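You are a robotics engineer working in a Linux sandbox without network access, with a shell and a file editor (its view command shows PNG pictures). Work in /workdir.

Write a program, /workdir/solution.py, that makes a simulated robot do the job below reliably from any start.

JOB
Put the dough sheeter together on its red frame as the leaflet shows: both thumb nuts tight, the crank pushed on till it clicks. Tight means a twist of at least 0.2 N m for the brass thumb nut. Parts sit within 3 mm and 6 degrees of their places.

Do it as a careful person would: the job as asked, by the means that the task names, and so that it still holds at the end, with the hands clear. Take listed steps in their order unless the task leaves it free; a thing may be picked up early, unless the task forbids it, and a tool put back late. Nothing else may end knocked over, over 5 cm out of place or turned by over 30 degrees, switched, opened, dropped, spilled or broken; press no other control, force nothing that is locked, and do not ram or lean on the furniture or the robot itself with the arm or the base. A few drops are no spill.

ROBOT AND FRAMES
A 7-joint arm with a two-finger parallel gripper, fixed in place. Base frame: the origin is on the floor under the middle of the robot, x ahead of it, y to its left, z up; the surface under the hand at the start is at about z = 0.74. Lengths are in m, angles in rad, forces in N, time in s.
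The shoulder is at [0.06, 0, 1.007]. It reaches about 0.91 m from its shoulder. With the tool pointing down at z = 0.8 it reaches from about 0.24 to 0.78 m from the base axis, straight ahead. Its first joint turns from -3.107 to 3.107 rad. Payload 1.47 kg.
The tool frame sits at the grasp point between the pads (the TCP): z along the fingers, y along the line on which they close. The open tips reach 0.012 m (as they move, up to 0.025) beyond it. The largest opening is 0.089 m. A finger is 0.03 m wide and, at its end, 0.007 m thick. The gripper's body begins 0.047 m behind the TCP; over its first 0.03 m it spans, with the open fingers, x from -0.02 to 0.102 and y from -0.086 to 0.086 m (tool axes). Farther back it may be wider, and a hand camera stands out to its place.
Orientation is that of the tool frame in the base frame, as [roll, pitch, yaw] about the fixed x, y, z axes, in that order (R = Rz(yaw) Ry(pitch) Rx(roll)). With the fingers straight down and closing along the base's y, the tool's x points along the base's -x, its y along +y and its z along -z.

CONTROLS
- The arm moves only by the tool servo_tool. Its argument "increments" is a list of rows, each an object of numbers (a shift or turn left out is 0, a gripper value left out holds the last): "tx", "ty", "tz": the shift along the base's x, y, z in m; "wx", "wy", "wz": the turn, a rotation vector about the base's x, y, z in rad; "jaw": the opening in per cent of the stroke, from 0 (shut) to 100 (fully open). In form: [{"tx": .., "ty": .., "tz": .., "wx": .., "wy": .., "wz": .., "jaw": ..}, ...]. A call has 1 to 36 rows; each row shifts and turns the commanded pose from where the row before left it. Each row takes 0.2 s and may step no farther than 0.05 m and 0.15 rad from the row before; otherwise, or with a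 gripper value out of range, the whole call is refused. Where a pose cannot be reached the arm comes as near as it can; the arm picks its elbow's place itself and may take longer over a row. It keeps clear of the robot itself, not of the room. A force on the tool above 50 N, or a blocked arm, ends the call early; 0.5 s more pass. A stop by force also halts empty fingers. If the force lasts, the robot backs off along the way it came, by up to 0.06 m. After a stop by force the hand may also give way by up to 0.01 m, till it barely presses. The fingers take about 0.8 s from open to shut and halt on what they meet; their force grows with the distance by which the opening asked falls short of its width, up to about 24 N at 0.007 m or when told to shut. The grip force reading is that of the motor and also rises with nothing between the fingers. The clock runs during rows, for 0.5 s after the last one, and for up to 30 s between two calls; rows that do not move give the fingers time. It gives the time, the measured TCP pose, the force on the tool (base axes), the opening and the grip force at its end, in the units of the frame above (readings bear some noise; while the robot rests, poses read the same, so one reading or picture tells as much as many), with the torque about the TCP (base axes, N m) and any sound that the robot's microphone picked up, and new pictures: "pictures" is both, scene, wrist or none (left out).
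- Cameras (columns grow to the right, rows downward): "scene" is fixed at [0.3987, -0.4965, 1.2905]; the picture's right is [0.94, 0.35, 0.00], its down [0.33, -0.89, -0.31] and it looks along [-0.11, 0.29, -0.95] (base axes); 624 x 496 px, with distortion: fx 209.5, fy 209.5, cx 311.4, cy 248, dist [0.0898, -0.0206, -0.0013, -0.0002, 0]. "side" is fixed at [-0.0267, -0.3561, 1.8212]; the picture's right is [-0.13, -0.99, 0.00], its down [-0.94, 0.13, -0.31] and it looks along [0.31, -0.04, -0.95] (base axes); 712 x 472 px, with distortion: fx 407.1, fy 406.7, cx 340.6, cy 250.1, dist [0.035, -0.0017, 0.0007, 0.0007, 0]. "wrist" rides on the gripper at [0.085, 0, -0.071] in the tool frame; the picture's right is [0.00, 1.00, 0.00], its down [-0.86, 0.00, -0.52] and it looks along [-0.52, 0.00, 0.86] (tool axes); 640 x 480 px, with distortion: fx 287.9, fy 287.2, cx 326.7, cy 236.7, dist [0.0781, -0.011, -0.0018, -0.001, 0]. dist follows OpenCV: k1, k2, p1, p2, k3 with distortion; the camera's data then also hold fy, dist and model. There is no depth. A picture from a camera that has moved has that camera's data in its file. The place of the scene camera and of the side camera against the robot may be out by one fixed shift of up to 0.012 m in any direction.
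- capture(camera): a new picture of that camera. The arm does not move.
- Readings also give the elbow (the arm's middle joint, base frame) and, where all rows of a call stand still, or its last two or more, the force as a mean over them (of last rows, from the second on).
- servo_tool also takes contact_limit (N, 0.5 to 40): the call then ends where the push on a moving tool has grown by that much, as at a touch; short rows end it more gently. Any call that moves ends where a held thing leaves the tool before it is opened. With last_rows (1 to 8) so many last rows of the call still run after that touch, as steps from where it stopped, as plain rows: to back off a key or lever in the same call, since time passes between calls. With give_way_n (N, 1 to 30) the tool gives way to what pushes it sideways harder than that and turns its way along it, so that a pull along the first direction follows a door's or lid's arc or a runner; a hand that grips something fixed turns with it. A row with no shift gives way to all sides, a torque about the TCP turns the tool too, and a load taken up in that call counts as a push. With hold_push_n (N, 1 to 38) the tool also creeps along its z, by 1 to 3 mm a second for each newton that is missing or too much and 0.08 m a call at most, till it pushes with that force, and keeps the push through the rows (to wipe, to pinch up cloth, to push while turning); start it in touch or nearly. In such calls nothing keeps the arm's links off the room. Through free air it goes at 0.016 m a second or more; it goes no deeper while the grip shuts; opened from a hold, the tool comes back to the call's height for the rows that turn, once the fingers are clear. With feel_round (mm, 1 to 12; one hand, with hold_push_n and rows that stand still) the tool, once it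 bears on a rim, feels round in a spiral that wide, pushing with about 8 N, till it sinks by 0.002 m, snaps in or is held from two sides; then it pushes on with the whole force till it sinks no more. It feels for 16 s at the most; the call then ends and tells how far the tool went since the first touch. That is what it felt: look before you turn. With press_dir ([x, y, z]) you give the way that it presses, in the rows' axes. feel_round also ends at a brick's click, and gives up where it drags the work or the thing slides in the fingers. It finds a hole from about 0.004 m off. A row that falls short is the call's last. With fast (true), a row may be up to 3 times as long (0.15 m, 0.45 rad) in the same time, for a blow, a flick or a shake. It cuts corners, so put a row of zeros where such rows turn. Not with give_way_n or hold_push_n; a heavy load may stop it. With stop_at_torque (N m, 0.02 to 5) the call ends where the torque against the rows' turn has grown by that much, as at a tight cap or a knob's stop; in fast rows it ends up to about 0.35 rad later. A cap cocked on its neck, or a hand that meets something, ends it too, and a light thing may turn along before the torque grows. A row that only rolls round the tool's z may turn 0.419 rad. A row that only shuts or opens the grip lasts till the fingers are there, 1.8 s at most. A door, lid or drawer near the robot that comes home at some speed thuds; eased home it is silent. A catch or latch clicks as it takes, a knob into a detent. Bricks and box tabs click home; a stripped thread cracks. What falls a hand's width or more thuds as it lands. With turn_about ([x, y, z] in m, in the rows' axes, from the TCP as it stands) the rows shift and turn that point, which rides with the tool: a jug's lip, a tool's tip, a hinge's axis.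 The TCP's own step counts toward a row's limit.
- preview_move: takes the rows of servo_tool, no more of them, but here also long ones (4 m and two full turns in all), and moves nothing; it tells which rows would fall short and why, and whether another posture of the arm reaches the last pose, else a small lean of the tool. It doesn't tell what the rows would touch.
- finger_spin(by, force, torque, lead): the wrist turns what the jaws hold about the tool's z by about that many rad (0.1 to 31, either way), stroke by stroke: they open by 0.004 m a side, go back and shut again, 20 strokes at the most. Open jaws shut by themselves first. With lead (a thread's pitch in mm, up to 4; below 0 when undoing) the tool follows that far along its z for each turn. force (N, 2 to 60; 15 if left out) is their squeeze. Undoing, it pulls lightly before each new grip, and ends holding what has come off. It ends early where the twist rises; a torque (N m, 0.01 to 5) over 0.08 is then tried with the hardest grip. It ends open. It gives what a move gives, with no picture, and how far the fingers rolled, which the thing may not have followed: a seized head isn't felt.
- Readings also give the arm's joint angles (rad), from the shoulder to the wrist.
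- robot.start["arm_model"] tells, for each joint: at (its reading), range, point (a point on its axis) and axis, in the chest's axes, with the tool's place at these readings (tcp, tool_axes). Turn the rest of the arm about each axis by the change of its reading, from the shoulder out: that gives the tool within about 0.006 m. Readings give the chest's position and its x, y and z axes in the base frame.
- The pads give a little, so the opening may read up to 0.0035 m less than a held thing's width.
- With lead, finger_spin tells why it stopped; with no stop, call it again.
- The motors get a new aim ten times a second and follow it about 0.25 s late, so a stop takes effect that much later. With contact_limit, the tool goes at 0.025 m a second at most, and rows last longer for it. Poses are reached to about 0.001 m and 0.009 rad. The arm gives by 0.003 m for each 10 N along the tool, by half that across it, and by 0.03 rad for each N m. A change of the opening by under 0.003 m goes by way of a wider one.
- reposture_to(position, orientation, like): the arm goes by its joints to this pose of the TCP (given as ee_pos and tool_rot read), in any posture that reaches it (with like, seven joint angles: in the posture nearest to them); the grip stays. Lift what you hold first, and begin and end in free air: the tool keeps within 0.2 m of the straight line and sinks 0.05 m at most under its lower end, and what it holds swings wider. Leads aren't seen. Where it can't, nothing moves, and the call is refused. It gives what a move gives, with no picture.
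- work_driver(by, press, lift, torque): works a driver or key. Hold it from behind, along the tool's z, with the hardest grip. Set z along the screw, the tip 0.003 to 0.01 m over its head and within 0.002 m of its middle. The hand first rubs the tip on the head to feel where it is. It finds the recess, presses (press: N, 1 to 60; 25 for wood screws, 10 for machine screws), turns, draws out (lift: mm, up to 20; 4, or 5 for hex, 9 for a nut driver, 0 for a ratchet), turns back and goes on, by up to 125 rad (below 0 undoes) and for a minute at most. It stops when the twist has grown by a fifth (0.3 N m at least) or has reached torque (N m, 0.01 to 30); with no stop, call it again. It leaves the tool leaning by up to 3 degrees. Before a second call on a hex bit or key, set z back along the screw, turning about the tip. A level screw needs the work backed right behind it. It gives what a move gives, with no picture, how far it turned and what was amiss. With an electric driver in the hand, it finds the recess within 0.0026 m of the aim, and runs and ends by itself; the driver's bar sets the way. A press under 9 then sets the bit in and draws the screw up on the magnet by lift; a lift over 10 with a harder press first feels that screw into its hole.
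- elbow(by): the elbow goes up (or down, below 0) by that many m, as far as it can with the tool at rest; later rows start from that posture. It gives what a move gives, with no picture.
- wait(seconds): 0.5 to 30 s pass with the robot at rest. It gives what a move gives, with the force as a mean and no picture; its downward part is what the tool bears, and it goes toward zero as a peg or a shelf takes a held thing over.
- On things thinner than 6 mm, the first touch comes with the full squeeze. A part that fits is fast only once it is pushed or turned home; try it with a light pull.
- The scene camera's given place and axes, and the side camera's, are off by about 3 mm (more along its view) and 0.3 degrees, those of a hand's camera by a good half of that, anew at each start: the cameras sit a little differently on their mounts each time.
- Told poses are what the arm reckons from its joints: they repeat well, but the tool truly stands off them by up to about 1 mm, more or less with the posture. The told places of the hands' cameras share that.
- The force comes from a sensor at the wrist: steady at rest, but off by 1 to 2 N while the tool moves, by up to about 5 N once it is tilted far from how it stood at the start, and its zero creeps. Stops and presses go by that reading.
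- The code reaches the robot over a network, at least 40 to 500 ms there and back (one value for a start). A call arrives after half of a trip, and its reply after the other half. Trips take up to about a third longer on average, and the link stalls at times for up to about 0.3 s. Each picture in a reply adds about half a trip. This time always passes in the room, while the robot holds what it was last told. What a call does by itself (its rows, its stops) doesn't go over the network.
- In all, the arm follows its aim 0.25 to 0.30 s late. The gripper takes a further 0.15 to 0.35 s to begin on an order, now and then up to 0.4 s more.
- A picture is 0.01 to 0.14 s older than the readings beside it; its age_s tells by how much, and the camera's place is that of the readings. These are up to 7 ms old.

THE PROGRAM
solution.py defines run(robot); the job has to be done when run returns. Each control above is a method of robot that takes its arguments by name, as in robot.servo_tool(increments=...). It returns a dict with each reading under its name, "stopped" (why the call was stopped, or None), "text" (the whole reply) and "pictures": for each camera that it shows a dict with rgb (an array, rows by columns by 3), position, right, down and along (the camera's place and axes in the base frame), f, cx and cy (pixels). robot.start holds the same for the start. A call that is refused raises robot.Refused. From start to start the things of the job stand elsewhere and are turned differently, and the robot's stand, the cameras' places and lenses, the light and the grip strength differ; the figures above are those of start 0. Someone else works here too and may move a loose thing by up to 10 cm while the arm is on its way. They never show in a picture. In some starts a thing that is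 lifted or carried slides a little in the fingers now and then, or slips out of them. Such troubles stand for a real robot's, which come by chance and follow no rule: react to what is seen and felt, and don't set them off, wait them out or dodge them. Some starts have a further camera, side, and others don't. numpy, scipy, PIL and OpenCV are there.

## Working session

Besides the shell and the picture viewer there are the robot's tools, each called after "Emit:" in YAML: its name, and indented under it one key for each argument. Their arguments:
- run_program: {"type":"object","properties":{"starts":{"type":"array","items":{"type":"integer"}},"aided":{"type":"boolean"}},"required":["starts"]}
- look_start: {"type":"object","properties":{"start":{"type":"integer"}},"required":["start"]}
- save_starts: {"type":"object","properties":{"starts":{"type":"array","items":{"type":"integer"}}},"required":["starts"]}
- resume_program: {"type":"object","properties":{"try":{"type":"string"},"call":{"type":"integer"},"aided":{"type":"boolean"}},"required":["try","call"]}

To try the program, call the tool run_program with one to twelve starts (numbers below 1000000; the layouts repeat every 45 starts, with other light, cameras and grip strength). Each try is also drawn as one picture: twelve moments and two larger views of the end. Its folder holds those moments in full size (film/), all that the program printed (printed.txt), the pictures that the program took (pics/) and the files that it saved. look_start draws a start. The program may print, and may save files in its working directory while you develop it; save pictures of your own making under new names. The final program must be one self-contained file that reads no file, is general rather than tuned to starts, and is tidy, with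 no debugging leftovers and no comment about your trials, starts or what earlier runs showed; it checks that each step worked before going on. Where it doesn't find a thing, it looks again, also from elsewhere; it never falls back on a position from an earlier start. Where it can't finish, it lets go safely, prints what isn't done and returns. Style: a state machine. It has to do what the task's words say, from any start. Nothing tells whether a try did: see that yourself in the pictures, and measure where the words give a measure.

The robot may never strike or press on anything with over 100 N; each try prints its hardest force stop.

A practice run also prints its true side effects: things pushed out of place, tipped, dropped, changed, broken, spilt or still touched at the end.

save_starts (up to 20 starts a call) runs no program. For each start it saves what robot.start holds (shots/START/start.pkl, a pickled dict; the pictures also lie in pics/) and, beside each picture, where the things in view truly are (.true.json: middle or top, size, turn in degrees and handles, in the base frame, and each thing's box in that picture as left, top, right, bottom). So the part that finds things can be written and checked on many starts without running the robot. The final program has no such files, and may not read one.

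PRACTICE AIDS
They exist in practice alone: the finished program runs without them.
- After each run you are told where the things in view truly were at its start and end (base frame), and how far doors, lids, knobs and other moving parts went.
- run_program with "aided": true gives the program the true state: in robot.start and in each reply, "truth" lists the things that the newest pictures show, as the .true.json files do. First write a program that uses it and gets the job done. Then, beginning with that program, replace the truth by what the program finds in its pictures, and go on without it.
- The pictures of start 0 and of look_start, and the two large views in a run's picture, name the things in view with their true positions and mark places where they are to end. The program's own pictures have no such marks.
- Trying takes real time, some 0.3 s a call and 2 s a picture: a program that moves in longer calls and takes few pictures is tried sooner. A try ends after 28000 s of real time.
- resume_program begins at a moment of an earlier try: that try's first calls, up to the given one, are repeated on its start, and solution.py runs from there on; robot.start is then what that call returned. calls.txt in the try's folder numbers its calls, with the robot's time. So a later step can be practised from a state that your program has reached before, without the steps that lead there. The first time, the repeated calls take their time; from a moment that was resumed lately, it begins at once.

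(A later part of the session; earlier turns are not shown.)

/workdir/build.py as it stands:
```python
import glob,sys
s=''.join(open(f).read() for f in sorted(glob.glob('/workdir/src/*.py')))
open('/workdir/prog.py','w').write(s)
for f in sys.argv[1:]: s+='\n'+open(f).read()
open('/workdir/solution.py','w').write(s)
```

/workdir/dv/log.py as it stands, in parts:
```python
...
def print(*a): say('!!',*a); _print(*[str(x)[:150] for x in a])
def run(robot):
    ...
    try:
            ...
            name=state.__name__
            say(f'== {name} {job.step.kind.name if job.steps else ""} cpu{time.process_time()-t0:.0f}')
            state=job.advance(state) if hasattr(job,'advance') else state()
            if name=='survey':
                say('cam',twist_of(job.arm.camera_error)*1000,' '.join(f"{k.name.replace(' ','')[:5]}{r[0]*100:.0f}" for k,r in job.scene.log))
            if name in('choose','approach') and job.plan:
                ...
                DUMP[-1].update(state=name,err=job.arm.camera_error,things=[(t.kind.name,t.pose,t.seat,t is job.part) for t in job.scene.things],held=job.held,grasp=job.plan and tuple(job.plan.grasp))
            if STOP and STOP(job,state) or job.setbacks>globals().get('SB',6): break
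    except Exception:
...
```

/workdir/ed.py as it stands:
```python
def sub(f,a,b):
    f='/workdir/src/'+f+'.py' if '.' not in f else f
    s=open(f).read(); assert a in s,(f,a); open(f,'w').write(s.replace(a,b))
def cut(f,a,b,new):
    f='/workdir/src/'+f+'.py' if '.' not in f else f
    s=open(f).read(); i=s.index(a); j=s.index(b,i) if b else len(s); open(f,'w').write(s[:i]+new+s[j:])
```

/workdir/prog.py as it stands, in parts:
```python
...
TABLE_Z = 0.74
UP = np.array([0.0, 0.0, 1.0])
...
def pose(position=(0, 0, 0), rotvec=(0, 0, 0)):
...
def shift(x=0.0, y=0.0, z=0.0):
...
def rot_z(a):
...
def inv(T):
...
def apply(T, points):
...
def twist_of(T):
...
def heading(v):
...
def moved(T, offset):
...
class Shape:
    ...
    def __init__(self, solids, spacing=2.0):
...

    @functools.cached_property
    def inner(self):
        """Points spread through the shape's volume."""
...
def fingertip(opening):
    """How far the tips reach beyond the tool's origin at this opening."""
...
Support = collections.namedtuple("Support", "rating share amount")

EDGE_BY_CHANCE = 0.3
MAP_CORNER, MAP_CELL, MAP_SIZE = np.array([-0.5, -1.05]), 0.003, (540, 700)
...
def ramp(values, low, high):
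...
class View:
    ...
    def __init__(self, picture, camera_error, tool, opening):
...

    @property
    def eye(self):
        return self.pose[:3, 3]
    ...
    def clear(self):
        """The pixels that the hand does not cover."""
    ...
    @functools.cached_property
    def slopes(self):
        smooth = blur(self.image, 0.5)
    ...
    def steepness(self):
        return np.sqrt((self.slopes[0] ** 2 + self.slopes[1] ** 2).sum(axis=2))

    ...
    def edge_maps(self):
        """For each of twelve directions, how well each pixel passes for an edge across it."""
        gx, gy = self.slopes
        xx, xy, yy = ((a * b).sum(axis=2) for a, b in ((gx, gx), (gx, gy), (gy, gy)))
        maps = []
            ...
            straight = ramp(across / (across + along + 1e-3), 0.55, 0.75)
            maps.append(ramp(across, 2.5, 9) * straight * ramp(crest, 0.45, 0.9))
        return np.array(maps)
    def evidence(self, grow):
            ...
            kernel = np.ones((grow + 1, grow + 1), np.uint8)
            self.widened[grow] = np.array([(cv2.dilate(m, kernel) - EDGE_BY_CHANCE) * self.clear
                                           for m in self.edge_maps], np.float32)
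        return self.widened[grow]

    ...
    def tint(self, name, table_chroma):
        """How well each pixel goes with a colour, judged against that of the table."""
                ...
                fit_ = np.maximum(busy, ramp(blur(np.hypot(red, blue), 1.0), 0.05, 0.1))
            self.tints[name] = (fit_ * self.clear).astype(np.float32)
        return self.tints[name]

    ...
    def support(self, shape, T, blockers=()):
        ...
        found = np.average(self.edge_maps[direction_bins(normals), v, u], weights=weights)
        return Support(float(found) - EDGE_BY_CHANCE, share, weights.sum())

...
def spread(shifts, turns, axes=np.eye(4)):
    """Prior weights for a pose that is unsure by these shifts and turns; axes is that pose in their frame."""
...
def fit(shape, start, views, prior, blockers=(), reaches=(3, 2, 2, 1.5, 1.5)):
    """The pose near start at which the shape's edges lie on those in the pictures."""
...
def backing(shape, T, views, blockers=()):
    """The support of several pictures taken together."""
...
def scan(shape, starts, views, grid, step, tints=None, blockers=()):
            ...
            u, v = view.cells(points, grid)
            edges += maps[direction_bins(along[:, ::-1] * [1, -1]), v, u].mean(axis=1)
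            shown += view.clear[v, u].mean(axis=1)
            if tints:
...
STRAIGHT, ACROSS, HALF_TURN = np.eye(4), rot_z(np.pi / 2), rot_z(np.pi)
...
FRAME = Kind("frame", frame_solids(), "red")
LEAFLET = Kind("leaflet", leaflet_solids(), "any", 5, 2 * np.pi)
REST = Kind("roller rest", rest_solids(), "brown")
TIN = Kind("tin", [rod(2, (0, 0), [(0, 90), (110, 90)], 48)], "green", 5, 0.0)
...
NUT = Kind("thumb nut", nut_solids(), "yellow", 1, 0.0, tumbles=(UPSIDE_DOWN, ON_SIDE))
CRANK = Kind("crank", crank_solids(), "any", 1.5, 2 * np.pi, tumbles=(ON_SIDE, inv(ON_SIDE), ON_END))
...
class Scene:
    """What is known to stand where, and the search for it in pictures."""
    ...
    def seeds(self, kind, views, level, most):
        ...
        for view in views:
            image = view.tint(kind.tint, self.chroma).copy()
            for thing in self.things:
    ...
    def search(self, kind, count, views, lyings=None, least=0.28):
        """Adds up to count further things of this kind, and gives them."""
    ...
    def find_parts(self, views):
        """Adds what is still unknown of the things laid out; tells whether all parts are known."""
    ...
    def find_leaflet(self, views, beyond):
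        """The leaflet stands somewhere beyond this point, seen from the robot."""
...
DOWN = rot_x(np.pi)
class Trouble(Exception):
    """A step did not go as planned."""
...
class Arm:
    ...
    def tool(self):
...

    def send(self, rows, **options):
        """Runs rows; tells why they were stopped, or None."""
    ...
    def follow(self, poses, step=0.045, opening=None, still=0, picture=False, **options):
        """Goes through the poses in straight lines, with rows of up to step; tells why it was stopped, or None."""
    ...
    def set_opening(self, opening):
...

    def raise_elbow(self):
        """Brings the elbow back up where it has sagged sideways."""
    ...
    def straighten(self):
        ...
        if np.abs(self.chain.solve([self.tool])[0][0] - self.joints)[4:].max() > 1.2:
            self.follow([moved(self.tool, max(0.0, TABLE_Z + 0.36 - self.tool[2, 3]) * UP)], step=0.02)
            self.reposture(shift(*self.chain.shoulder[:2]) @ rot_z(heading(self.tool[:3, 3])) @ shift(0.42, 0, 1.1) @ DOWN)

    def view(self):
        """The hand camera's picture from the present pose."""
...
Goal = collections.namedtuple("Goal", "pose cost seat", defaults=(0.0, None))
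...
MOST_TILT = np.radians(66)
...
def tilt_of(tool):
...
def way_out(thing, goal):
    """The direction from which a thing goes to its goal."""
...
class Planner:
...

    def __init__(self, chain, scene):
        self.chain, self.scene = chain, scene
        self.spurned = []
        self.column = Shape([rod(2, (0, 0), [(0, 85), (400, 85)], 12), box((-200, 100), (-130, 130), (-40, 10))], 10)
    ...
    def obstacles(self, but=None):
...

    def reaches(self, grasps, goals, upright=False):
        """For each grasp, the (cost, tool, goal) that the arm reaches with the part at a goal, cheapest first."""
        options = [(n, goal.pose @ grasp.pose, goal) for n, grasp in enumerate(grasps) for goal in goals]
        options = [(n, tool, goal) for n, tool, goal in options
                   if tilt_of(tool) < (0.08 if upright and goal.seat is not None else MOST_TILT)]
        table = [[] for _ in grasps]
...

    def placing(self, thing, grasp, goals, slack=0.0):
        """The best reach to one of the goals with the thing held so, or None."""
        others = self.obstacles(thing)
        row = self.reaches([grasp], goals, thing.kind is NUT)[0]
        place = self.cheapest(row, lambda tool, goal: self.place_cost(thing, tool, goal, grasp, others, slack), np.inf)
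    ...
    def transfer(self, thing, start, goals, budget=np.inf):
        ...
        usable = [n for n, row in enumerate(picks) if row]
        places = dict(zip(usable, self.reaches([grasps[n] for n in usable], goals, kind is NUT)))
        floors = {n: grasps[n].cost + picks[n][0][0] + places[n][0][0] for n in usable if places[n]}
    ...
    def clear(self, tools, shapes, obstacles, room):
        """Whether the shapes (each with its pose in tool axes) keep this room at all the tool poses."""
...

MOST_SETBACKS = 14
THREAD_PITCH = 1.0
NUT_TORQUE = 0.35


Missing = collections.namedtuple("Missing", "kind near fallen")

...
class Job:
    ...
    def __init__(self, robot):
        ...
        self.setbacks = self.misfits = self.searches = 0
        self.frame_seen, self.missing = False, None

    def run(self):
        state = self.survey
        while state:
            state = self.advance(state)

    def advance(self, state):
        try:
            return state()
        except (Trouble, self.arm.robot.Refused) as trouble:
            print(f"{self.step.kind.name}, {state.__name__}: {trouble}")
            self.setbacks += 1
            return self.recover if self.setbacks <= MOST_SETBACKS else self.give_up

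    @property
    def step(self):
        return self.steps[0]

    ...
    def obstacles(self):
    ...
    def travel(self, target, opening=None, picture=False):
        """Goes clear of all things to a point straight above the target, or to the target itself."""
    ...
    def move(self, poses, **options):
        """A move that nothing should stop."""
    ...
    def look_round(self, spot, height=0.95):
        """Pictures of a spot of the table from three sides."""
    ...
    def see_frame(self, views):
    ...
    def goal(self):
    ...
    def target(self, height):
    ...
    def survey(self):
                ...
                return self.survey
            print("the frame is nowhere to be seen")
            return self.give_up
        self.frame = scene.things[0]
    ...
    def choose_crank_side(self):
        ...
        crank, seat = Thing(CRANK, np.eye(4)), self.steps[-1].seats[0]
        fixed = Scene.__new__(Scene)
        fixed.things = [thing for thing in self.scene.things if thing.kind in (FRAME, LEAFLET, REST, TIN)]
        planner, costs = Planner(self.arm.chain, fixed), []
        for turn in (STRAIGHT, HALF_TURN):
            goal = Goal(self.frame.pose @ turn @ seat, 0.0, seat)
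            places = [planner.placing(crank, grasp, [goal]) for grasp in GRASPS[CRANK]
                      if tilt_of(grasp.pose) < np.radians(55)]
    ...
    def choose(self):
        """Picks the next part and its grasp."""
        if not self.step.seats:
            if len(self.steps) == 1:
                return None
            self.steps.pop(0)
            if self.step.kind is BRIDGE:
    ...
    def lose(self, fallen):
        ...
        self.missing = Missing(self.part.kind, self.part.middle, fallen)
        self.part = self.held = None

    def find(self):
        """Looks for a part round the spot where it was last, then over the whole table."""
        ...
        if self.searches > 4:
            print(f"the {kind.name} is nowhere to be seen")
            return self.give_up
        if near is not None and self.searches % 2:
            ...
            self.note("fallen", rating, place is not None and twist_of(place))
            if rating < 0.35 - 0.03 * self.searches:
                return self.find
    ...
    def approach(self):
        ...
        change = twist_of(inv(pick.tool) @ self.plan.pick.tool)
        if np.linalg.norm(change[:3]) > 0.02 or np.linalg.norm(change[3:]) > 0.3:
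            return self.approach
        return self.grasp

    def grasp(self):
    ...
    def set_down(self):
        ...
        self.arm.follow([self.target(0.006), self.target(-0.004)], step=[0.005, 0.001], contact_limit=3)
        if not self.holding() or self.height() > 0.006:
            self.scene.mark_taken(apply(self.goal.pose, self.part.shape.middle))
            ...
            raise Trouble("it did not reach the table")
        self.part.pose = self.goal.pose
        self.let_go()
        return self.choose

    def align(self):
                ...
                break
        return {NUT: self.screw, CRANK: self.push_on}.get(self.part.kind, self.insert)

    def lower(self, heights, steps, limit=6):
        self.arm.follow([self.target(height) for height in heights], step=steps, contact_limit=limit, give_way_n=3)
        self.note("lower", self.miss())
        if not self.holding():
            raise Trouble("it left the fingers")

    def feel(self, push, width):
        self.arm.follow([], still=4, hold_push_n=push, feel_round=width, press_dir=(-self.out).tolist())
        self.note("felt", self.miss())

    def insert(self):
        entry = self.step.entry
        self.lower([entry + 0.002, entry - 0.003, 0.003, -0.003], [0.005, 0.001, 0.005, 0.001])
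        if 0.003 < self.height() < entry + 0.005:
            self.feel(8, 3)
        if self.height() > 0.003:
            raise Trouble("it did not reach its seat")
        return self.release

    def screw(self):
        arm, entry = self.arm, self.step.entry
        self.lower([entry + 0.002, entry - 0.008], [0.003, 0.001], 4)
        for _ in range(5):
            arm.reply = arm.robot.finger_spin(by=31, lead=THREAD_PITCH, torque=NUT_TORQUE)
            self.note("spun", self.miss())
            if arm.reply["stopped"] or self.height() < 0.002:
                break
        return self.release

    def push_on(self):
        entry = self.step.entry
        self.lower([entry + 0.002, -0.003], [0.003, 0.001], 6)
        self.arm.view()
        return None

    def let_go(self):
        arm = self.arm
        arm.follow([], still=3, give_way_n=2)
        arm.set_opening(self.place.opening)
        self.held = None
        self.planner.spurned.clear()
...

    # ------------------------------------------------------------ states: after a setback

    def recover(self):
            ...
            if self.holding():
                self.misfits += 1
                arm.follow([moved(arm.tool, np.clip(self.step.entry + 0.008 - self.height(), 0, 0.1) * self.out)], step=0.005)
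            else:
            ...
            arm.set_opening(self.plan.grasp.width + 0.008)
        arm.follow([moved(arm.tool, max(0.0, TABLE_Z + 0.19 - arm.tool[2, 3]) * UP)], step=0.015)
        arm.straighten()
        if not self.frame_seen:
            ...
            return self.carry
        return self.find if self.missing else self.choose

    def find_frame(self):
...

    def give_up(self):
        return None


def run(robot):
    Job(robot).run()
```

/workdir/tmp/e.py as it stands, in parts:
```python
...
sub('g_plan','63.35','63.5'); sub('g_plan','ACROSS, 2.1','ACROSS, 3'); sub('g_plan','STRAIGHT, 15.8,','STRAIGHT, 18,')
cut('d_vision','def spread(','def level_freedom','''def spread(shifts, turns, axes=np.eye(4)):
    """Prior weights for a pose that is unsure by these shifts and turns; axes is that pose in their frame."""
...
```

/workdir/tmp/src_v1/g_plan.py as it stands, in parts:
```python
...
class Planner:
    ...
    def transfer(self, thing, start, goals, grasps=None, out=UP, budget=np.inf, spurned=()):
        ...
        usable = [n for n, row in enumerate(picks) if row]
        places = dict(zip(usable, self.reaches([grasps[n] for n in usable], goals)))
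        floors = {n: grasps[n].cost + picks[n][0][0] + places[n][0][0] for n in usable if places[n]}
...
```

View /workdir/tmp/a.png

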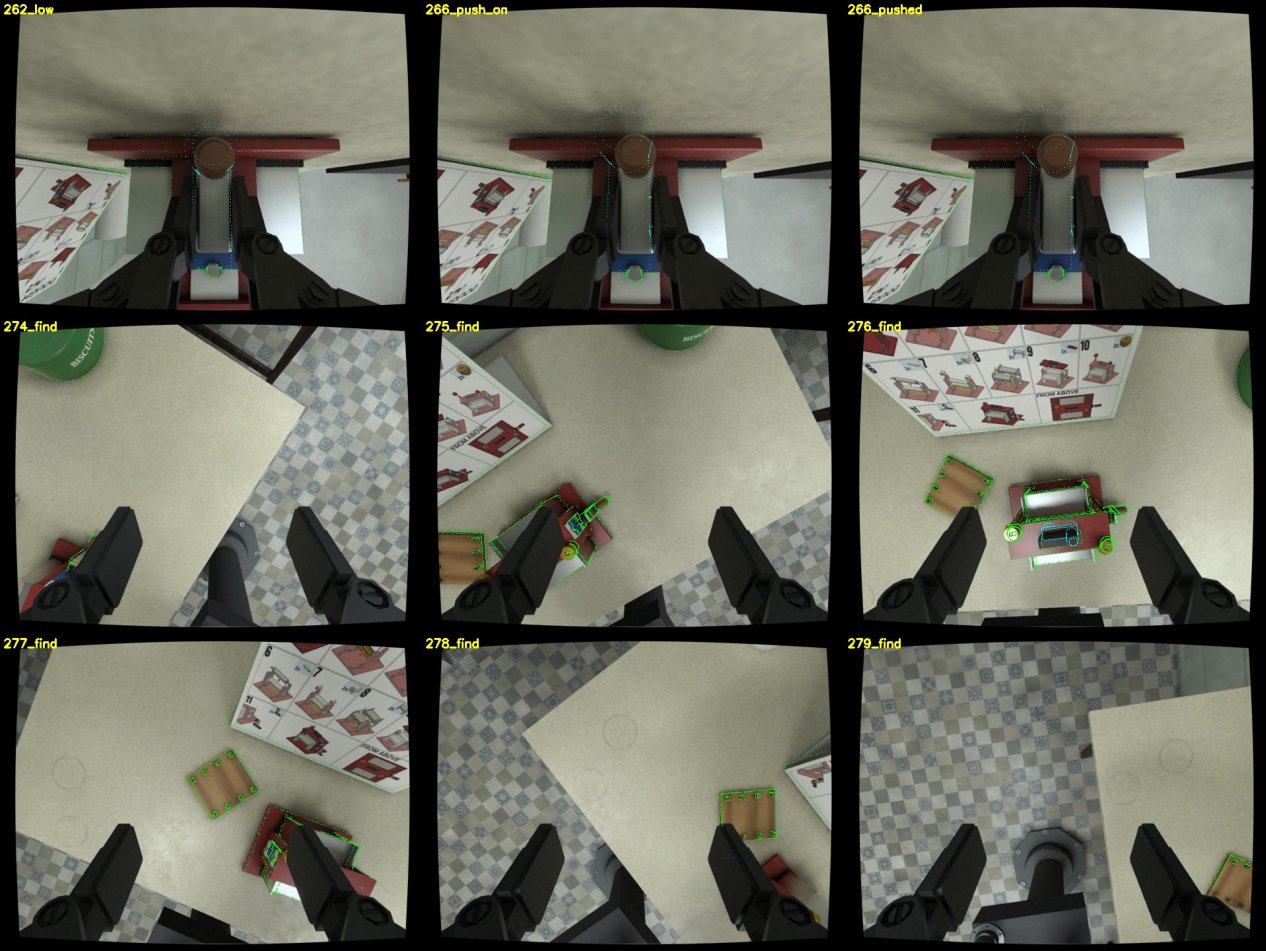

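```bash
cd /workdir && cat > tmp/e1.py <<'E'
import sys; sys.path.insert(0,'/workdir')
from ed import *
# planner: no special case for the nut
sub('g_plan','def reaches(self, grasps, goals, upright=False):','def reaches(self, grasps, goals):')
sub('g_plan','''        options = [(n, tool, goal) for n, tool, goal in options
                   if tilt_of(tool) < (0.08 if upright and goal.seat is not None else MOST_TILT)]''','''        options = [(n, tool, goal) for n, tool, goal in options if tilt_of(tool) < MOST_TILT]''')
sub('g_plan','self.reaches([grasp], goals, thing.kind is NUT)[0]','self.reaches([grasp], goals)[0]')
sub('g_plan','goals, kind is NUT)))','goals)))')
sub('g_plan','''    def __init__(self, chain, scene):
        self.chain, self.scene = chain, scene
''','''    def __init__(self, chain, scene):
        self.chain, self.scene = chain, scene
''')
sub('g_plan','''    def placing(self, thing, grasp, goals, slack=0.0):
        """The best reach to one of the goals with the thing held so, or None."""
        others = self.obstacles(thing)
''','''    def placing(self, thing, grasp, goals, slack=0.0, others=None):
        """The best reach to one of the goals with the thing held so, or None."""
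        others = others or self.obstacles(thing)
''')
cut('f_arm','''    @property
    def force(self):''','''    def send(''','''    def heard(self, *sounds):
        return any(sound in line for sound in sounds for line in self.reply["text"].splitlines()
                   if line.startswith("heard"))

''')
sub('f_arm','''    def raise_elbow(self):''','''    def spin(self, **options):
        """Turns what is between the fingers; tells why that was stopped, or None."""
        self.reply = self.robot.finger_spin(**options)
        return self.reply["stopped"]

    def rise_to(self, height, step=0.02):
        self.follow([moved(self.tool, max(0.0, height - self.tool[2, 3]) * UP)], step=step)

    def raise_elbow(self):''')
sub('f_arm','''            self.follow([moved(self.tool, max(0.0, TABLE_Z + 0.36 - self.tool[2, 3]) * UP)], step=0.02)
''','''            self.rise_to(TABLE_Z + 0.36)
''')
J='h_job'
sub(J,'''MOST_SETBACKS = 14
THREAD_PITCH = 1.0
NUT_TORQUE = 0.35

''','''MOST_SETBACKS = 9
CLEAR_HEIGHT = TABLE_Z + 0.19
THREAD_PITCH_MM = 1.0
NUT_TORQUE = 0.35
''')
sub(J,'''        self.frame_seen, self.missing = False, None
''','''        self.frame_seen, self.missing, self.unchecked = False, None, False
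''')
cut(J,'    def advance(self, state):','    @property\n    def step','''    def advance(self, state):
        try:
            return state()
        except (Trouble, self.arm.robot.Refused) as trouble:
            print(f"{self.step.kind.name}, {state.__name__}: {trouble}")
            self.setbacks += 1
            if state in (self.give_up, self.finish):
                return self.finish if state == self.give_up else None
            return self.recover if self.setbacks <= MOST_SETBACKS + 2 else self.give_up

''')
cut(J,'''        fixed = Scene.__new__(Scene)''','''        for turn in (STRAIGHT, HALF_TURN):''','''        staying = [(t.shape, t.pose) for t in self.scene.things if t.kind in (FRAME, LEAFLET, REST, TIN)]
        costs = []
''')
sub(J,'''places = [planner.placing(crank, grasp, [goal]) for grasp''','''places = [self.planner.placing(crank, grasp, [goal], others=staying) for grasp''')
sub(J,'''        if not self.step.seats:
            if len(self.steps) == 1:
                return None
''','''        if self.setbacks > MOST_SETBACKS or not any(step.seats for step in self.steps):
            return self.finish
        if not self.step.seats:
''')
sub(J,'''            print(f"the {kind.name} is nowhere to be seen")
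            return self.give_up''','''            print(f"the {kind.name} is nowhere to be seen")
            return self.finish''')
sub(J,'''            print("the frame is nowhere to be seen")
            return self.give_up''','''            print("the frame is nowhere to be seen")
            return self.finish''')
sub(J,'if rating < 0.35 - 0.03 * self.searches:','if rating < (0.37 if self.searches < 3 else 0.33):')
sub(J,'''        if np.linalg.norm(change[:3]) > 0.02 or np.linalg.norm(change[3:]) > 0.3:
            return self.approach
        return self.grasp
''','''        if np.linalg.norm(change[:3]) < 0.02 and np.linalg.norm(change[3:]) < 0.3:
            return self.grasp
        self.setbacks += 1
        return self.approach if self.setbacks <= MOST_SETBACKS else self.finish
''')
sub(J,'if not self.holding() or self.height() > 0.006:','if not self.holding() or self.height() > 0.008:')
sub(J,'''        self.part.pose = self.goal.pose
        self.let_go()
        return self.choose
''','''        self.let_go()
        return self.choose
''')
cut(J,'    def lower(self, heights','    # ------------------------------------------------------------ states: after a setback','''    def lower(self, heights, steps, limit=6):
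        """Brings the part toward its seat till it touches."""
        self.arm.follow([self.target(height) for height in heights], step=steps, contact_limit=limit, give_way_n=3)
        self.note("lower", self.miss())
        if not self.holding():
            raise Trouble("it left the fingers")

    def feel(self, push):
        """Feels round on a rim for the way in, then eases the push."""
        for options in (dict(hold_push_n=push, feel_round=3), dict(hold_push_n=1)):
            self.arm.follow([], still=4, press_dir=(-self.out).tolist(), **options)
            self.note("felt", self.miss())

    def insert(self):
        entry = self.step.entry
        self.lower([entry + 0.002, entry - 0.003, 0.003, -0.003], [0.005, 0.001, 0.005, 0.001])
        if 0.003 < self.height() < entry + 0.005:
            self.feel(8)
        if self.height() > 0.003:
            raise Trouble("it did not reach its seat")
        return self.release

    def start_nut(self):
        """Sets the nut on its thread, and the open fingers squarely round it."""
        arm, entry = self.arm, self.step.entry
        self.lower([entry + 0.002, 0.003], [0.003, 0.001], 3)
        if entry - 0.003 < self.height() < entry + 0.005:
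            self.feel(5)
        if self.height() > entry - 0.003:
            raise Trouble("it did not go onto its stud")
        foot = apply(arm.tool, self.held[:3, 3] * [1, 0, 1])
        square = shift(*foot) @ rot_z(heading(arm.tool[:3, 1]) + np.pi / 2) @ shift(z=NUT_TO_TOOL) @ DOWN
        arm.set_opening(self.plan.grasp.width + 0.008)
        self.leave_part()
        self.move([square], step=0.002, still=1, contact_limit=6)
        return self.tighten

    def tighten(self):
        """Turns the nut down till the twist rises to the torque."""
        arm = self.arm
        for _ in range(8):
            arm.rise_to(self.part.pose[2, 3] + NUT_TO_TOOL)
            stopped = arm.spin(by=20, lead=THREAD_PITCH_MM, torque=NUT_TORQUE)
            self.note("spun", (arm.tool[:3, 3] - self.part.pose[:3, 3] - NUT_TO_TOOL * UP) * 1000)
            if stopped and "torque" in stopped:
                self.withdraw()
                return self.check
        print("a thumb nut does not get tight")
        return self.finish

    def push_on(self):
        """Pushes the crank onto the roller's end till it clicks."""
        arm, entry = self.arm, self.step.entry
        self.lower([entry + 0.002, -0.004], [0.003, 0.001], 5)
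        if 0.004 < self.height() < entry + 0.005:
            self.feel(6)
        for limit in (8, 15):
            if not arm.heard("snap", "click") and self.height() < entry - 0.003:
                self.lower([-0.006], 0.001, limit)
        if not arm.heard("snap", "click") and not self.holds_fast():
            raise Trouble("it did not click")
        return self.release

    def holds_fast(self):
        """Tries the part with a light pull."""
        return self.height() < 0.003 and self.arm.follow([self.target(0.008)], step=0.001, contact_limit=3) is not None

    def leave_part(self):
        """From now on the part counts as standing at its goal."""
        self.part.pose, self.part.seat = self.goal.pose, self.goal.seat
        self.held, self.unchecked = None, self.part.seat is not None
        self.planner.spurned.clear()

    def withdraw(self):
        back = [moved(self.arm.tool, length * self.out) for length in (0.01, 0.04)]
        above = moved(back[1], max(0.0, CLEAR_HEIGHT - back[1][2, 3]) * UP)
        self.move(back + [above], step=[0.005, 0.015, 0.02], still=1, picture=True)

    def let_go(self):
        self.arm.follow([], still=3, give_way_n=2)
        self.arm.set_opening(self.place.opening)
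        self.leave_part()
        self.withdraw()

    def release(self):
        self.let_go()
        return self.check

    def sitting(self, part, views):
        """How well the pictures bear out the part in its seat; and another pose near it, if that fits them better."""
        blockers, out = self.scene.blockers(part), way_out(part, Goal(part.pose, 0.0, part.seat))
        seated = backing(part.shape, fit(part.shape, part.pose, views, spread(0.001, 0.02), blockers), views, blockers)
        others = [fit(part.shape, moved(part.pose, height * out), views, spread(0.003, 0.1), blockers, (5, 4, 3, 2, 2, 1.5))
                  for height in np.arange(0, self.step.entry + 0.004, 0.004)]
        rating, other = max(((backing(part.shape, T, views, blockers).rating, T) for T in others), key=lambda item: item[0])
        off = twist_of(inv(part.pose) @ other)
        self.note("check", np.array([seated.rating, rating]), off * 1000, seated.amount)
        astray = np.linalg.norm(off[:3]) > 0.003 or np.linalg.norm(off[3:]) > 0.1
        return seated.rating, other if astray and rating > max(0.25, seated.rating + 0.08) else None

    def check(self):
        """Sees that the part sits in its seat, from several sides where one picture leaves a doubt."""
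        part, views = self.part, [self.arm.view()]
        self.see_frame(views)
        rating, other = self.sitting(part, views)
        if rating < 0.25 or other is not None:
            rating, other = self.sitting(part, views + self.look_round(part.middle, 0.97))
        seat, self.unchecked = part.seat, False
        if other is not None:
            part.pose, part.seat = other, None
            raise Trouble("it does not sit in its seat")
        if rating < 0.12:
            self.lose(fallen=True)
            raise Trouble("it does not show in its seat")
        self.step.seats.pop(int(np.argmin([np.linalg.norm((seat - open_seat)[:2, 3]) for open_seat in self.step.seats])))
        self.setbacks = 0
        return self.choose

    def finish(self):
        """Says what is left undone, and lifts the hand clear."""
        left = [f"{len(step.seats)} x {step.kind.name}" for step in self.steps if step.seats]
        print("not done: " + ", ".join(left) if left else "the sheeter is put together")
        self.arm.rise_to(TABLE_Z + 0.3)
        return None

''')
sub(J,'{NUT: self.screw, CRANK','{NUT: self.start_nut, CRANK')
sub(J,'''NUT_TORQUE = 0.35
''','''NUT_TORQUE = 0.35
NUT_TO_TOOL = 0.0285

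''')
sub(J,'''                self.misfits += 1
''','''                self.misfits += 1 if self.setbacks <= MOST_SETBACKS else 2
''')
sub(J,'''        arm.follow([moved(arm.tool, max(0.0, TABLE_Z + 0.19 - arm.tool[2, 3]) * UP)], step=0.015)
''','''        arm.rise_to(CLEAR_HEIGHT, 0.015)
''')
sub(J,'''        return self.find if self.missing else self.choose
''','''        return self.check if self.unchecked else self.find if self.missing else self.choose
''')
cut(J,'    def give_up(self):','\n\ndef run(','''    def give_up(self):
        """Lowers what is still held till it rests on something, and opens the fingers."""
        if self.held is not None:
            self.arm.follow([moved(self.arm.tool, (TABLE_Z - self.arm.tool[2, 3]) * UP)], step=0.005, contact_limit=3)
            self.arm.set_opening(self.arm.opening + 0.008)
        return self.finish
''')
sub('lg.py',"l.startswith(' check'): cur+=' C'+str([round(float(x),1 if i else 2) for i,x in enumerate(re.findall(r'-?\\d+\\.?\\d*',l)) if i not in(1,2)]).replace(' ','')","l.startswith(' check'): X=[float(x) for x in re.findall(r'-?\\d+\\.?\\d*',l)]; cur+=f' C{X[0]}/{X[1]},{sum(x*x for x in X[2:5])**.5:.1f}mm,{sum(x*x for x in X[5:8])**.5:.0f}'")
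E
python3 tmp/e1.py; sed -i "s/job.setbacks>globals().get('SB',6)/job.setbacks>globals().get('SB',5)/" dv/log.py; python3 build.py dv/log.py; python3 -c "
import prog; print(prog.fingertip(0.0257)+0.004)"; grep -n "heard" runs/018_start2/log.txt | head -2; python3 -m pyflakes prog.py 2>&1 | head
```

```text
0.028696
24:   #261 t1160.4 servo23 {'contact_limit': 5, 'give_way_n': 3} [ 499.3 -155.6  796.3] F [-0.2 -1.6  0.3] M [-0.04 -0.05 -0.02] w22.0 q357 [-0.21  0.72  0.47] el 1.2  heard: snap | stopped in row 23: TOUCH
python3.13: No module named pyflakes
```

```bash
cd /workdir && cat > tmp/e1.py <<'E'
import sys; sys.path.insert(0,'/workdir')
from ed import *
J='h_job'
sub(J,'NUT_TO_TOOL = 0.0285','NUT_TO_TOOL = 0.0287')
sub(J,'''        self.frame_seen, self.missing, self.unchecked = False, None, False
''','''        self.missing = self.pending = self.round_nut = None
        self.frame_seen = False
''')
cut(J,'''        square = shift(*foot)''','''    def push_on''','''        self.round_nut = shift(*foot) @ rot_z(heading(arm.tool[:3, 1]) + np.pi / 2) @ shift(z=NUT_TO_TOOL) @ DOWN
        arm.set_opening(self.place.opening)
        self.leave_part(self.tighten)
        return self.tighten

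    def tighten(self):
        """Turns the nut down till the twist rises to the torque."""
        arm = self.arm
        if np.linalg.norm((arm.tool - self.round_nut)[:3, 3]) > 0.025:
            self.travel(moved(self.round_nut, 0.04 * UP), self.place.opening)
        self.move([self.round_nut], step=0.003, still=1, contact_limit=6)
        for _ in range(6):
            stopped = arm.spin(by=20, lead=THREAD_PITCH_MM, torque=NUT_TORQUE)
            self.note("spun", (arm.tool[:3, 3] - self.part.pose[:3, 3] - NUT_TO_TOOL * UP) * 1000)
            if stopped and "rose to the torque" in stopped:
                self.pending = self.check
                self.withdraw()
                return self.check
            if arm.tool[2, 3] < self.part.pose[2, 3] + NUT_TO_TOOL - 0.001:
                arm.rise_to(self.part.pose[2, 3] + NUT_TO_TOOL + 0.002)
        self.setbacks += 2
        raise Trouble("it does not get tight")

''')
sub(J,'''"""Sets the nut on its thread, and the open fingers squarely round it."""''','''"""Sets the nut on the start of its thread."""''')
cut(J,'    def leave_part(self):','    def withdraw','''    def leave_part(self, pending):
        """From now on the part counts as standing at its goal, and the work goes on with the pending state."""
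        self.part.pose, self.part.seat = self.goal.pose, self.goal.seat
        self.held, self.pending = None, pending
        self.planner.spurned.clear()

''')
cut(J,'    def let_go(self):','    def sitting','''    def release(self):
        self.arm.follow([], still=3, give_way_n=2)
        self.arm.set_opening(self.place.opening)
        self.leave_part(None if self.goal.seat is None else self.tick_off if self.part.kind is CRANK else self.check)
        self.withdraw()
        return self.pending or self.choose

''')
sub(J,'''        self.let_go()
        return self.choose
''','''        return self.release
''')
cut(J,'''        seat, self.unchecked = part.seat, False''','''    def finish''','''        if part.kind is NUT:
            if other is not None:
                self.pending = self.tighten
                raise Trouble("it is not down on the bridge")
        elif other is not None:
            part.pose, part.seat, self.pending = other, None, None
            raise Trouble("it does not sit in its seat")
        elif rating < 0.12:
            self.lose(fallen=True)
            raise Trouble("it does not show in its seat")
        return self.tick_off

    def tick_off(self):
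        seats = self.step.seats
        seats.pop(int(np.argmin([np.linalg.norm((self.part.seat - seat)[:2, 3]) for seat in seats])))
        self.setbacks, self.pending = 0, None
        return self.choose

''')
sub(J,'''        self.part = self.held = None

    def find(self)''','''        self.part = self.held = self.pending = None

    def find(self)''')
sub(J,'''        return self.check if self.unchecked else self.find if self.missing else self.choose
''','''        if self.setbacks > MOST_SETBACKS:
            return self.finish
        return self.pending or (self.find if self.missing else self.choose)
''')
sub(J,'if self.setbacks > MOST_SETBACKS or not any(step.seats for step in self.steps):','if self.setbacks > MOST_SETBACKS or not any(step.seats for step in self.steps):')
E
python3 tmp/e1.py; python3 build.py dv/log.py; python3 -c "import solution"
```

```text
(no output)
```

Emit:
run_program:
  starts: [0,1,3,4]

```text
start 0: the simulator could not run this start; take another

start 1: the simulator could not run this start; take another

start 3: the simulator could not run this start; take another

start 4: the simulator could not run this start; take another
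```

```bash
cd /workdir; ls runs | tail -5; free -m; ps aux --sort=-rss | head -5 | cut -c1-200; df -h /workdir /tmp | cat; du -sh runs
```

```text
018_start2
019_start0
019_start1
019_start3
019_start4
               total        used        free      shared  buff/cache   available
Mem:            3984         325        3701          13         163        3659
Swap:              0           0           0
USER       PID %CPU %MEM    VSZ   RSS TTY      STAT START   TIME COMMAND
root         1  0.3  0.3  66824 14256 ?        S<Ll 17:55   0:42 /process_api --firecracker-init --addr 0.0.0.0:2024 --max-ws-buffer-size 32768 --block-local-connections --log-vsock-port 5002 --contro
agent     4398  0.0  0.1   7112  4208 ?        R    21:20   0:00 ps aux --sort=-rss
agent     4400  0.0  0.0   7696  3380 ?        S    21:20   0:00 cut -c1-200
Filesystem      Size  Used Avail Use% Mounted on
/dev/vda        252G  2.5G   79G   4% /
/dev/vda        252G  2.5G   79G   4% /
906M	runs
```

```bash
cd /workdir && ls -la runs/019_start0 | head -20; dmesg 2>/dev/null | tail -5; for s in 0 1 3 4; do tail -3 runs/019_start$s/log.txt 2>/dev/null| cut -c1-200; done
```

```text
total 116
drwxr-xr-x  4 agent agent  4096 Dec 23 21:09 .
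drwxr-xr-x 38 agent agent  4096 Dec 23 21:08 ..
drwxr-xr-x  2 agent agent  4096 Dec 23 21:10 .link
-rw-r--r--  1 agent agent  2187 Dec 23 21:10 log.txt
drwxr-xr-x  2 agent agent  4096 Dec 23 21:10 pics
-rw-r--r--  1 agent agent     0 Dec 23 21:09 printed.txt
-rw-r--r--  1 agent agent 95882 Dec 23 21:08 solution.py
   #15 t46.2 servo20  [ 466.8 -373.9  950.4] F [ 0.  -0.4  0.4] M [ 0.07 -0.01 -0.01] w88.9 q357 [ 0.45 -0.15 -1.8 ] el 1.27 PIC 
   #16 t50.3 servo17  [ 466.6 -373.4  950.8] F [ 0.3 -0.1  0.4] M [0.01 0.04 0.  ] w88.9 q357 [ 0.24 -0.07  0.05] el 1.27 PIC 
   #17 t54.4 servo17  [ 466.5 -374.1  948.9] F [ 0.3 -0.8  0.2] M [ 0.12  0.05 -0.01] w88.9 q357 [-0.03  0.01  1.9 ] el 1.27 PIC 
   #19 t58.9 servo17  [560.2 -47.  949.5] F [ 0.4 -0.2  0. ] M [0.04 0.04 0.01] w88.7 q357 [1.96 0.3  1.68] el 1.28 PIC 
   #20 t60.0 elbow0 {'by': 0.3} [560.4 -46.7 949.7] F [ 0.3 -0.2 -0.1] M [ 0.04  0.04 -0.01] w88.7 q357 [2.13 0.21 1.74] el 1.29  out of reach, approached as far as the arm can: row 1
   #21 t60.8 servo1  [560.4 -46.7 949.7] F [ 0.4 -0.5 -0.1] M [0.07 0.06 0.  ] w88.7 q357 [2.13 0.21 1.74] el 1.29 PIC 
   #21 t57.7 servo17  [589.5  16.4 949.3] F [-0.2 -0.2 -0.1] M [ 0.03 -0.03  0.01] w88.8 q357 [2.16 0.32 1.68] el 1.27 PIC 
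   #22 t58.9 elbow0 {'by': 0.3} [589.5  16.7 949.3] F [-0.2 -0.1 -0.1] M [ 0.02 -0.05  0.01] w88.8 q357 [2.41 0.2  1.76] el 1.28  out of reach, approached as far as the arm can: row 1
   #23 t59.7 servo1  [589.5  16.5 949.4] F [ 0.  -0.1 -0.1] M [ 0.02 -0.01  0.01] w88.8 q357 [2.41 0.2  1.76] el 1.28 PIC 
   #21 t56.7 servo17  [598.4 -22.9 949.8] F [-0.2 -0.1 -0.2] M [ 0.03 -0.02  0.  ] w88.7 q357 [2.03 0.45 1.6 ] el 1.26 PIC 
   #22 t58.1 elbow0 {'by': 0.3} [598.2 -22.8 949.3] F [-0.2 -0.2 -0.2] M [ 0.03 -0.02  0.  ] w88.7 q357 [2.44 0.22 1.75] el 1.27  out of reach, approached as far as the arm can: row 1
   #23 t58.9 servo1  [598.1 -22.9 949.2] F [-0.2  0.  -0.3] M [ 0.   -0.02  0.  ] w88.7 q357 [2.44 0.22 1.75] el 1.27 PIC 
```

```bash
cd /workdir && cat > tmp/t26.py <<'E'
from data import *
import resource,time
s=int(sys.argv[1])
st,views=survey(s); t=time.process_time()
sc=Scene(views); sc.search(FRAME,1,views,least=0.2); fr=sc.things[0]; sc.find_leaflet(views,fr.middle); print(sc.find_parts(views),len(views))
print(' '.join(f"{k.name.replace(' ','')[:5]}{r[0]*100:.0f}" for k,r in sc.log))
print('MB',resource.getrusage(0).ru_maxrss//1024,'cpu',round(time.process_time()-t),[len(v.widened) for v in views])
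E
cd tmp; OMP_NUM_THREADS=1 python3 t26.py 1
```

```text
True 5
frame34 leafl50 topbr53 crumb47 blueb39 blueb36 thumb43 thumb39 short41 short38 longd0 rolle30 feedt49 feedt43 crank42 white46 white43 white41 white41
MB 564 cpu 68 [3, 4, 5, 4, 2]
```

```bash
cd /workdir && cat > tmp/e1.py <<'E'
import sys; sys.path.insert(0,'/workdir')
from ed import *
V='d_vision'
sub(V,'''    @functools.cached_property
    def slopes(self):''','''    def slopes(self):''')
sub(V,'''        return np.sqrt((self.slopes[0] ** 2 + self.slopes[1] ** 2).sum(axis=2))''','''        return np.sqrt(sum(slope ** 2 for slope in self.slopes()).sum(axis=2))''')
sub(V,'gx, gy = self.slopes\n','gx, gy = self.slopes()\n')
sub(V,'how well each pixel passes for an edge across it."""','how well each pixel passes for an edge across it, in per cent."""')
sub(V,'''            maps.append(ramp(across, 2.5, 9) * straight * ramp(crest, 0.45, 0.9))''','''            maps.append((100 * ramp(across, 2.5, 9) * straight * ramp(crest, 0.45, 0.9) + 0.5).astype(np.uint8))''')
sub(V,'''            self.widened[grow] = np.array([(cv2.dilate(m, kernel) - EDGE_BY_CHANCE) * self.clear
                                           for m in self.edge_maps], np.float32)
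''','''            maps = np.array([cv2.dilate(m, kernel) for m in self.edge_maps], np.int8)
            self.widened = dict(list(self.widened.items())[-1:]) | {grow: (maps - EDGE_BY_CHANCE) * self.clear}
''')
sub(V,'EDGE_BY_CHANCE = 0.3','EDGE_BY_CHANCE = 30')
sub(V,'Support(float(found) - EDGE_BY_CHANCE, share','Support((float(found) - EDGE_BY_CHANCE) / 100, share')
sub(V,'v, u].mean(axis=1)\n            shown','v, u].mean(axis=1) / 100\n            shown')
sub(V,'self.tints[name] = (fit_ * self.clear).astype(np.float32)\n        return self.tints[name]','self.tints[name] = (fit_ * self.clear).astype(np.float16)\n        return self.tints[name].astype(np.float32)')
sub('e_scene','image = view.tint(kind.tint, self.chroma).copy()','image = view.tint(kind.tint, self.chroma)')
sub('dv/log.py',"""cpu{time.process_time()-t0:.0f}')""","""cpu{time.process_time()-t0:.0f} MB{__import__("resource").getrusage(0).ru_maxrss//1024}')""")
E
python3 tmp/e1.py; python3 build.py dv/log.py; cd tmp;  OMP_NUM_THREADS=1 python3 t26.py 1
```

```text
True 5
frame34 leafl50 topbr53 crumb47 blueb39 blueb36 thumb43 thumb39 short41 short38 longd0 rolle30 feedt49 feedt43 crank42 white46 white43 white41 white41
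MB 247 cpu 64 [2, 2, 2, 2, 2]
```

Emit:
run_program:
  starts: [0,1,3,4]

```text
start 0: the program ran to its end; ended at 1497 s after 324 calls; force stops 0; side effects: none; picture: runs/020_start0/film.png
truly, at the start (base frame, m): sheeter frame middle [0.467, -0.375, 0.81], turned -147.0 degrees; crumb tray middle [0.275, -0.341, 0.749], turned 60.0 degrees; long drive roller middle [0.671, -0.132, 0.763], turned -59.0 degrees; short roller middle [0.718, -0.188, 0.763], turned -59.0 degrees; white bearing block middle [0.388, -0.583, 0.75], turned 32.0 degrees; white bearing block middle [0.279, -0.518, 0.75], turned -100.0 degrees; blue gap block middle [0.247, -0.202, 0.756], turned 46.0 degrees; feed table middle [0.374, -0.157, 0.781], turned 170.0 degrees; white bearing block middle [0.026, -0.66, 0.75], turned 41.0 degrees; white bearing block middle [0.048, -0.552, 0.75], turned -166.0 degrees; blue gap block middle [-0.017, -0.471, 0.756], turned 35.0 degrees; feed table middle [0.572, 0.006, 0.781], turned -25.0 degrees; top bridge middle [0.242, -0.724, 0.755], turned -122.0 degrees; brass thumb nut middle [0.23, -0.469, 0.748], turned -41.0 degrees; brass thumb nut middle [0.2, -0.398, 0.748], turned -47.0 degrees; crank middle [0.128, -0.631, 0.771], turned -21.0 degrees
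truly, at the end (base frame, m): sheeter frame middle [0.467, -0.375, 0.81], turned -147.0 degrees; crumb tray middle [0.467, -0.376, 0.761], turned -147.0 degrees; long drive roller middle [0.475, -0.37, 0.804], turned 123.0 degrees; short roller middle [0.466, -0.375, 0.835], turned -57.0 degrees; white bearing block middle [0.4, -0.419, 0.794], turned 33.0 degrees; white bearing block middle [0.534, -0.331, 0.845], turned -146.0 degrees; blue gap block middle [0.4, -0.419, 0.82], turned 33.0 degrees; feed table middle [0.439, -0.334, 0.793], turned -147.0 degrees; white bearing block middle [0.534, -0.331, 0.794], turned -147.0 degrees; white bearing block middle [0.399, -0.419, 0.845], turned -147.0 degrees; blue gap block middle [0.534, -0.331, 0.82], turned 33.0 degrees; feed table middle [0.494, -0.417, 0.793], turned -147.0 degrees; top bridge middle [0.467, -0.376, 0.871], turned 33.0 degrees; brass thumb nut middle [0.546, -0.35, 0.872], turned -30.0 degrees; brass thumb nut middle [0.387, -0.399, 0.872], turned -63.0 degrees; crank middle [0.575, -0.304, 0.783], turned 126.0 degrees
white block, carry: stopped in row 22: the held thing left the tool; the commanded pose is now the measured one
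blue block, carry: stopped in row 7: the held thing left the tool; the commanded pose is now the measured one
feed table, carry: stopped in row 12: the held thing left the tool; the commanded pose is now the measured one
feed table, insert: it did not reach its seat
the sheeter is put together
left: [('crank', 0)]

start 1: the program ran to its end; ended at 311 s after 67 calls; force stops 0; side effects: none; picture: runs/020_start1/film.png
truly, at the start (base frame, m): sheeter frame middle [0.558, -0.05, 0.81], turned -90.0 degrees; crumb tray middle [0.399, -0.214, 0.749], turned 97.0 degrees; long drive roller middle [0.615, 0.248, 0.763], turned 13.0 degrees; short roller middle [0.682, 0.275, 0.763], turned 13.0 degrees; white bearing block middle [0.569, -0.245, 0.75], turned 117.0 degrees; white bearing block middle [0.489, -0.366, 0.75], turned -110.0 degrees; blue gap block middle [0.341, -0.098, 0.756], turned 105.0 degrees; feed table middle [0.382, 0.061, 0.781], turned 115.0 degrees; white bearing block middle [0.318, -0.202, 0.75], turned 36.0 degrees; white bearing block middle [0.337, -0.392, 0.75], turned -60.0 degrees; blue gap block middle [0.628, -0.48, 0.756], turned -101.0 degrees; feed table middle [0.441, 0.341, 0.781], turned 177.0 degrees; top bridge middle [0.666, -0.376, 0.755], turned 11.0 degrees; brass thumb nut middle [0.378, -0.517, 0.748], turned 165.0 degrees; brass thumb nut middle [0.418, -0.045, 0.748], turned -50.0 degrees; crank middle [0.482, -0.235, 0.771], turned 170.0 degrees
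truly, at the end (base frame, m): sheeter frame middle [0.558, -0.05, 0.81], turned -90.0 degrees; crumb tray middle [0.497, 0.157, 0.749], turned -67.0 degrees; long drive roller middle [0.615, 0.248, 0.763], turned 13.0 degrees; short roller middle [0.682, 0.275, 0.763], turned 13.0 degrees; white bearing block middle [0.569, -0.245, 0.75], turned 117.0 degrees; white bearing block middle [0.489, -0.366, 0.75], turned -110.0 degrees; blue gap block middle [0.341, -0.098, 0.756], turned 105.0 degrees; feed table middle [0.382, 0.061, 0.781], turned 115.0 degrees; white bearing block middle [0.318, -0.202, 0.75], turned 36.0 degrees; white bearing block middle [0.337, -0.392, 0.75], turned -60.0 degrees; blue gap block middle [0.628, -0.48, 0.756], turned -101.0 degrees; feed table middle [0.441, 0.341, 0.781], turned 177.0 degrees; top bridge middle [0.666, -0.376, 0.755], turned 11.0 degrees; brass thumb nut middle [0.378, -0.517, 0.748], turned 165.0 degrees; brass thumb nut middle [0.418, -0.045, 0.748], turned -50.0 degrees; crank middle [0.482, -0.235, 0.771], turned 170.0 degrees
crumb tray, approach: it is not where it was
crumb tray, align: stopped in row 20: the force on the tool changed by as much as was asked; the commanded pose now lies on the row's line, as far alo
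crumb tray, choose: the hand finds no way to take it
crumb tray, choose: the hand finds no way to take it
crumb tray, choose: the hand finds no way to take it
crumb tray, choose: the hand finds no way to take it
left: [('crumb tray', 1), ('white block', 2)]

start 3: the program ran to its end; ended at 1213 s after 248 calls; force stops 0; side effects: none; picture: runs/020_start3/film.png
truly, at the start (base frame, m): sheeter frame middle [0.586, 0.013, 0.81], turned 21.0 degrees; crumb tray middle [0.462, -0.215, 0.749], turned -13.0 degrees; long drive roller middle [0.564, 0.307, 0.763], turned 8.0 degrees; short roller middle [0.633, 0.328, 0.763], turned 8.0 degrees; white bearing block middle [0.607, -0.458, 0.75], turned 5.0 degrees; white bearing block middle [0.57, -0.316, 0.75], turned -86.0 degrees; blue gap block middle [0.565, -0.161, 0.756], turned -136.0 degrees; feed table middle [0.393, 0.282, 0.781], turned -7.0 degrees; white bearing block middle [0.773, -0.294, 0.75], turned -108.0 degrees; white bearing block middle [0.48, -0.398, 0.75], turned -94.0 degrees; blue gap block middle [0.369, -0.032, 0.756], turned 55.0 degrees; feed table middle [0.383, 0.437, 0.781], turned -154.0 degrees; top bridge middle [0.65, -0.267, 0.755], turned -93.0 degrees; brass thumb nut middle [0.49, -0.442, 0.748], turned -87.0 degrees; brass thumb nut middle [0.381, -0.305, 0.748], turned 108.0 degrees; crank middle [0.365, -0.098, 0.771], turned -167.0 degrees
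truly, at the end (base frame, m): sheeter frame middle [0.586, 0.013, 0.81], turned 21.0 degrees; crumb tray middle [0.586, 0.014, 0.761], turned 21.0 degrees; long drive roller middle [0.577, 0.01, 0.804], turned -70.0 degrees; short roller middle [0.587, 0.014, 0.835], turned -69.0 degrees; white bearing block middle [0.661, 0.041, 0.794], turned 21.0 degrees; white bearing block middle [0.511, -0.015, 0.845], turned -159.0 degrees; blue gap block middle [0.511, -0.015, 0.82], turned -159.0 degrees; feed table middle [0.603, -0.034, 0.793], turned -159.0 degrees; white bearing block middle [0.511, -0.015, 0.794], turned 21.0 degrees; white bearing block middle [0.661, 0.041, 0.845], turned -160.0 degrees; blue gap block middle [0.661, 0.041, 0.82], turned 21.0 degrees; feed table middle [0.569, 0.06, 0.793], turned 21.0 degrees; top bridge middle [0.585, 0.013, 0.871], turned 21.0 degrees; brass thumb nut middle [0.503, 0.007, 0.872], turned -64.0 degrees; brass thumb nut middle [0.669, 0.02, 0.872], turned 91.0 degrees; crank middle [0.464, -0.031, 0.784], turned 110.0 degrees
the sheeter is put together
left: [('crank', 0)]

start 4: the program ran to its end; ended at 677 s after 205 calls; force stops 0; side effects: sheeter table is still touched; picture: runs/020_start4/film.png
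truly, at the start (base frame, m): 
truly, at the end (base frame, m): sheeter frame middle [0.596, -0.024, 0.81], turned 179.0 degrees; crumb tray middle [0.597, -0.024, 0.761], turned 0.0 degrees; long drive roller middle [0.608, -0.024, 0.804], turned -91.0 degrees; short roller middle [0.597, -0.023, 0.835], turned -91.0 degrees; white bearing block middle [0.516, -0.022, 0.794], turned 0.0 degrees; white bearing block middle [0.677, -0.025, 0.845], turned 179.0 degrees; blue gap block middle [0.677, -0.025, 0.82], turned -1.0 degrees; feed table middle [0.599, 0.035, 0.872], turned -2.0 degrees; white bearing block middle [0.677, -0.025, 0.794], turned -1.0 degrees; white bearing block middle [0.517, -0.022, 0.845], turned 179.0 degrees; blue gap block middle [0.516, -0.022, 0.82], turned -1.0 degrees; feed table middle [0.596, -0.074, 0.793], turned 179.0 degrees; top bridge middle [0.559, -0.443, 0.755], turned -25.0 degrees; brass thumb nut middle [0.49, -0.2, 0.748], turned 173.0 degrees; brass thumb nut middle [0.675, -0.328, 0.748], turned 69.0 degrees; crank middle [0.323, -0.367, 0.771], turned 82.0 degrees
crumb tray, carry: stopped in row 10: the held thing left the tool; the commanded pose is now the measured one
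feed table, insert: it did not reach its seat
feed table, insert: it did not reach its seat
feed table, carry: there is no place for it as it is held
feed table, carry: there is no place for it as it is held
feed table, carry: there is no place for it as it is held
feed table, carry: there is no place for it as it is held
left: [('feed table', 1), ('top bridge', 1)]
```

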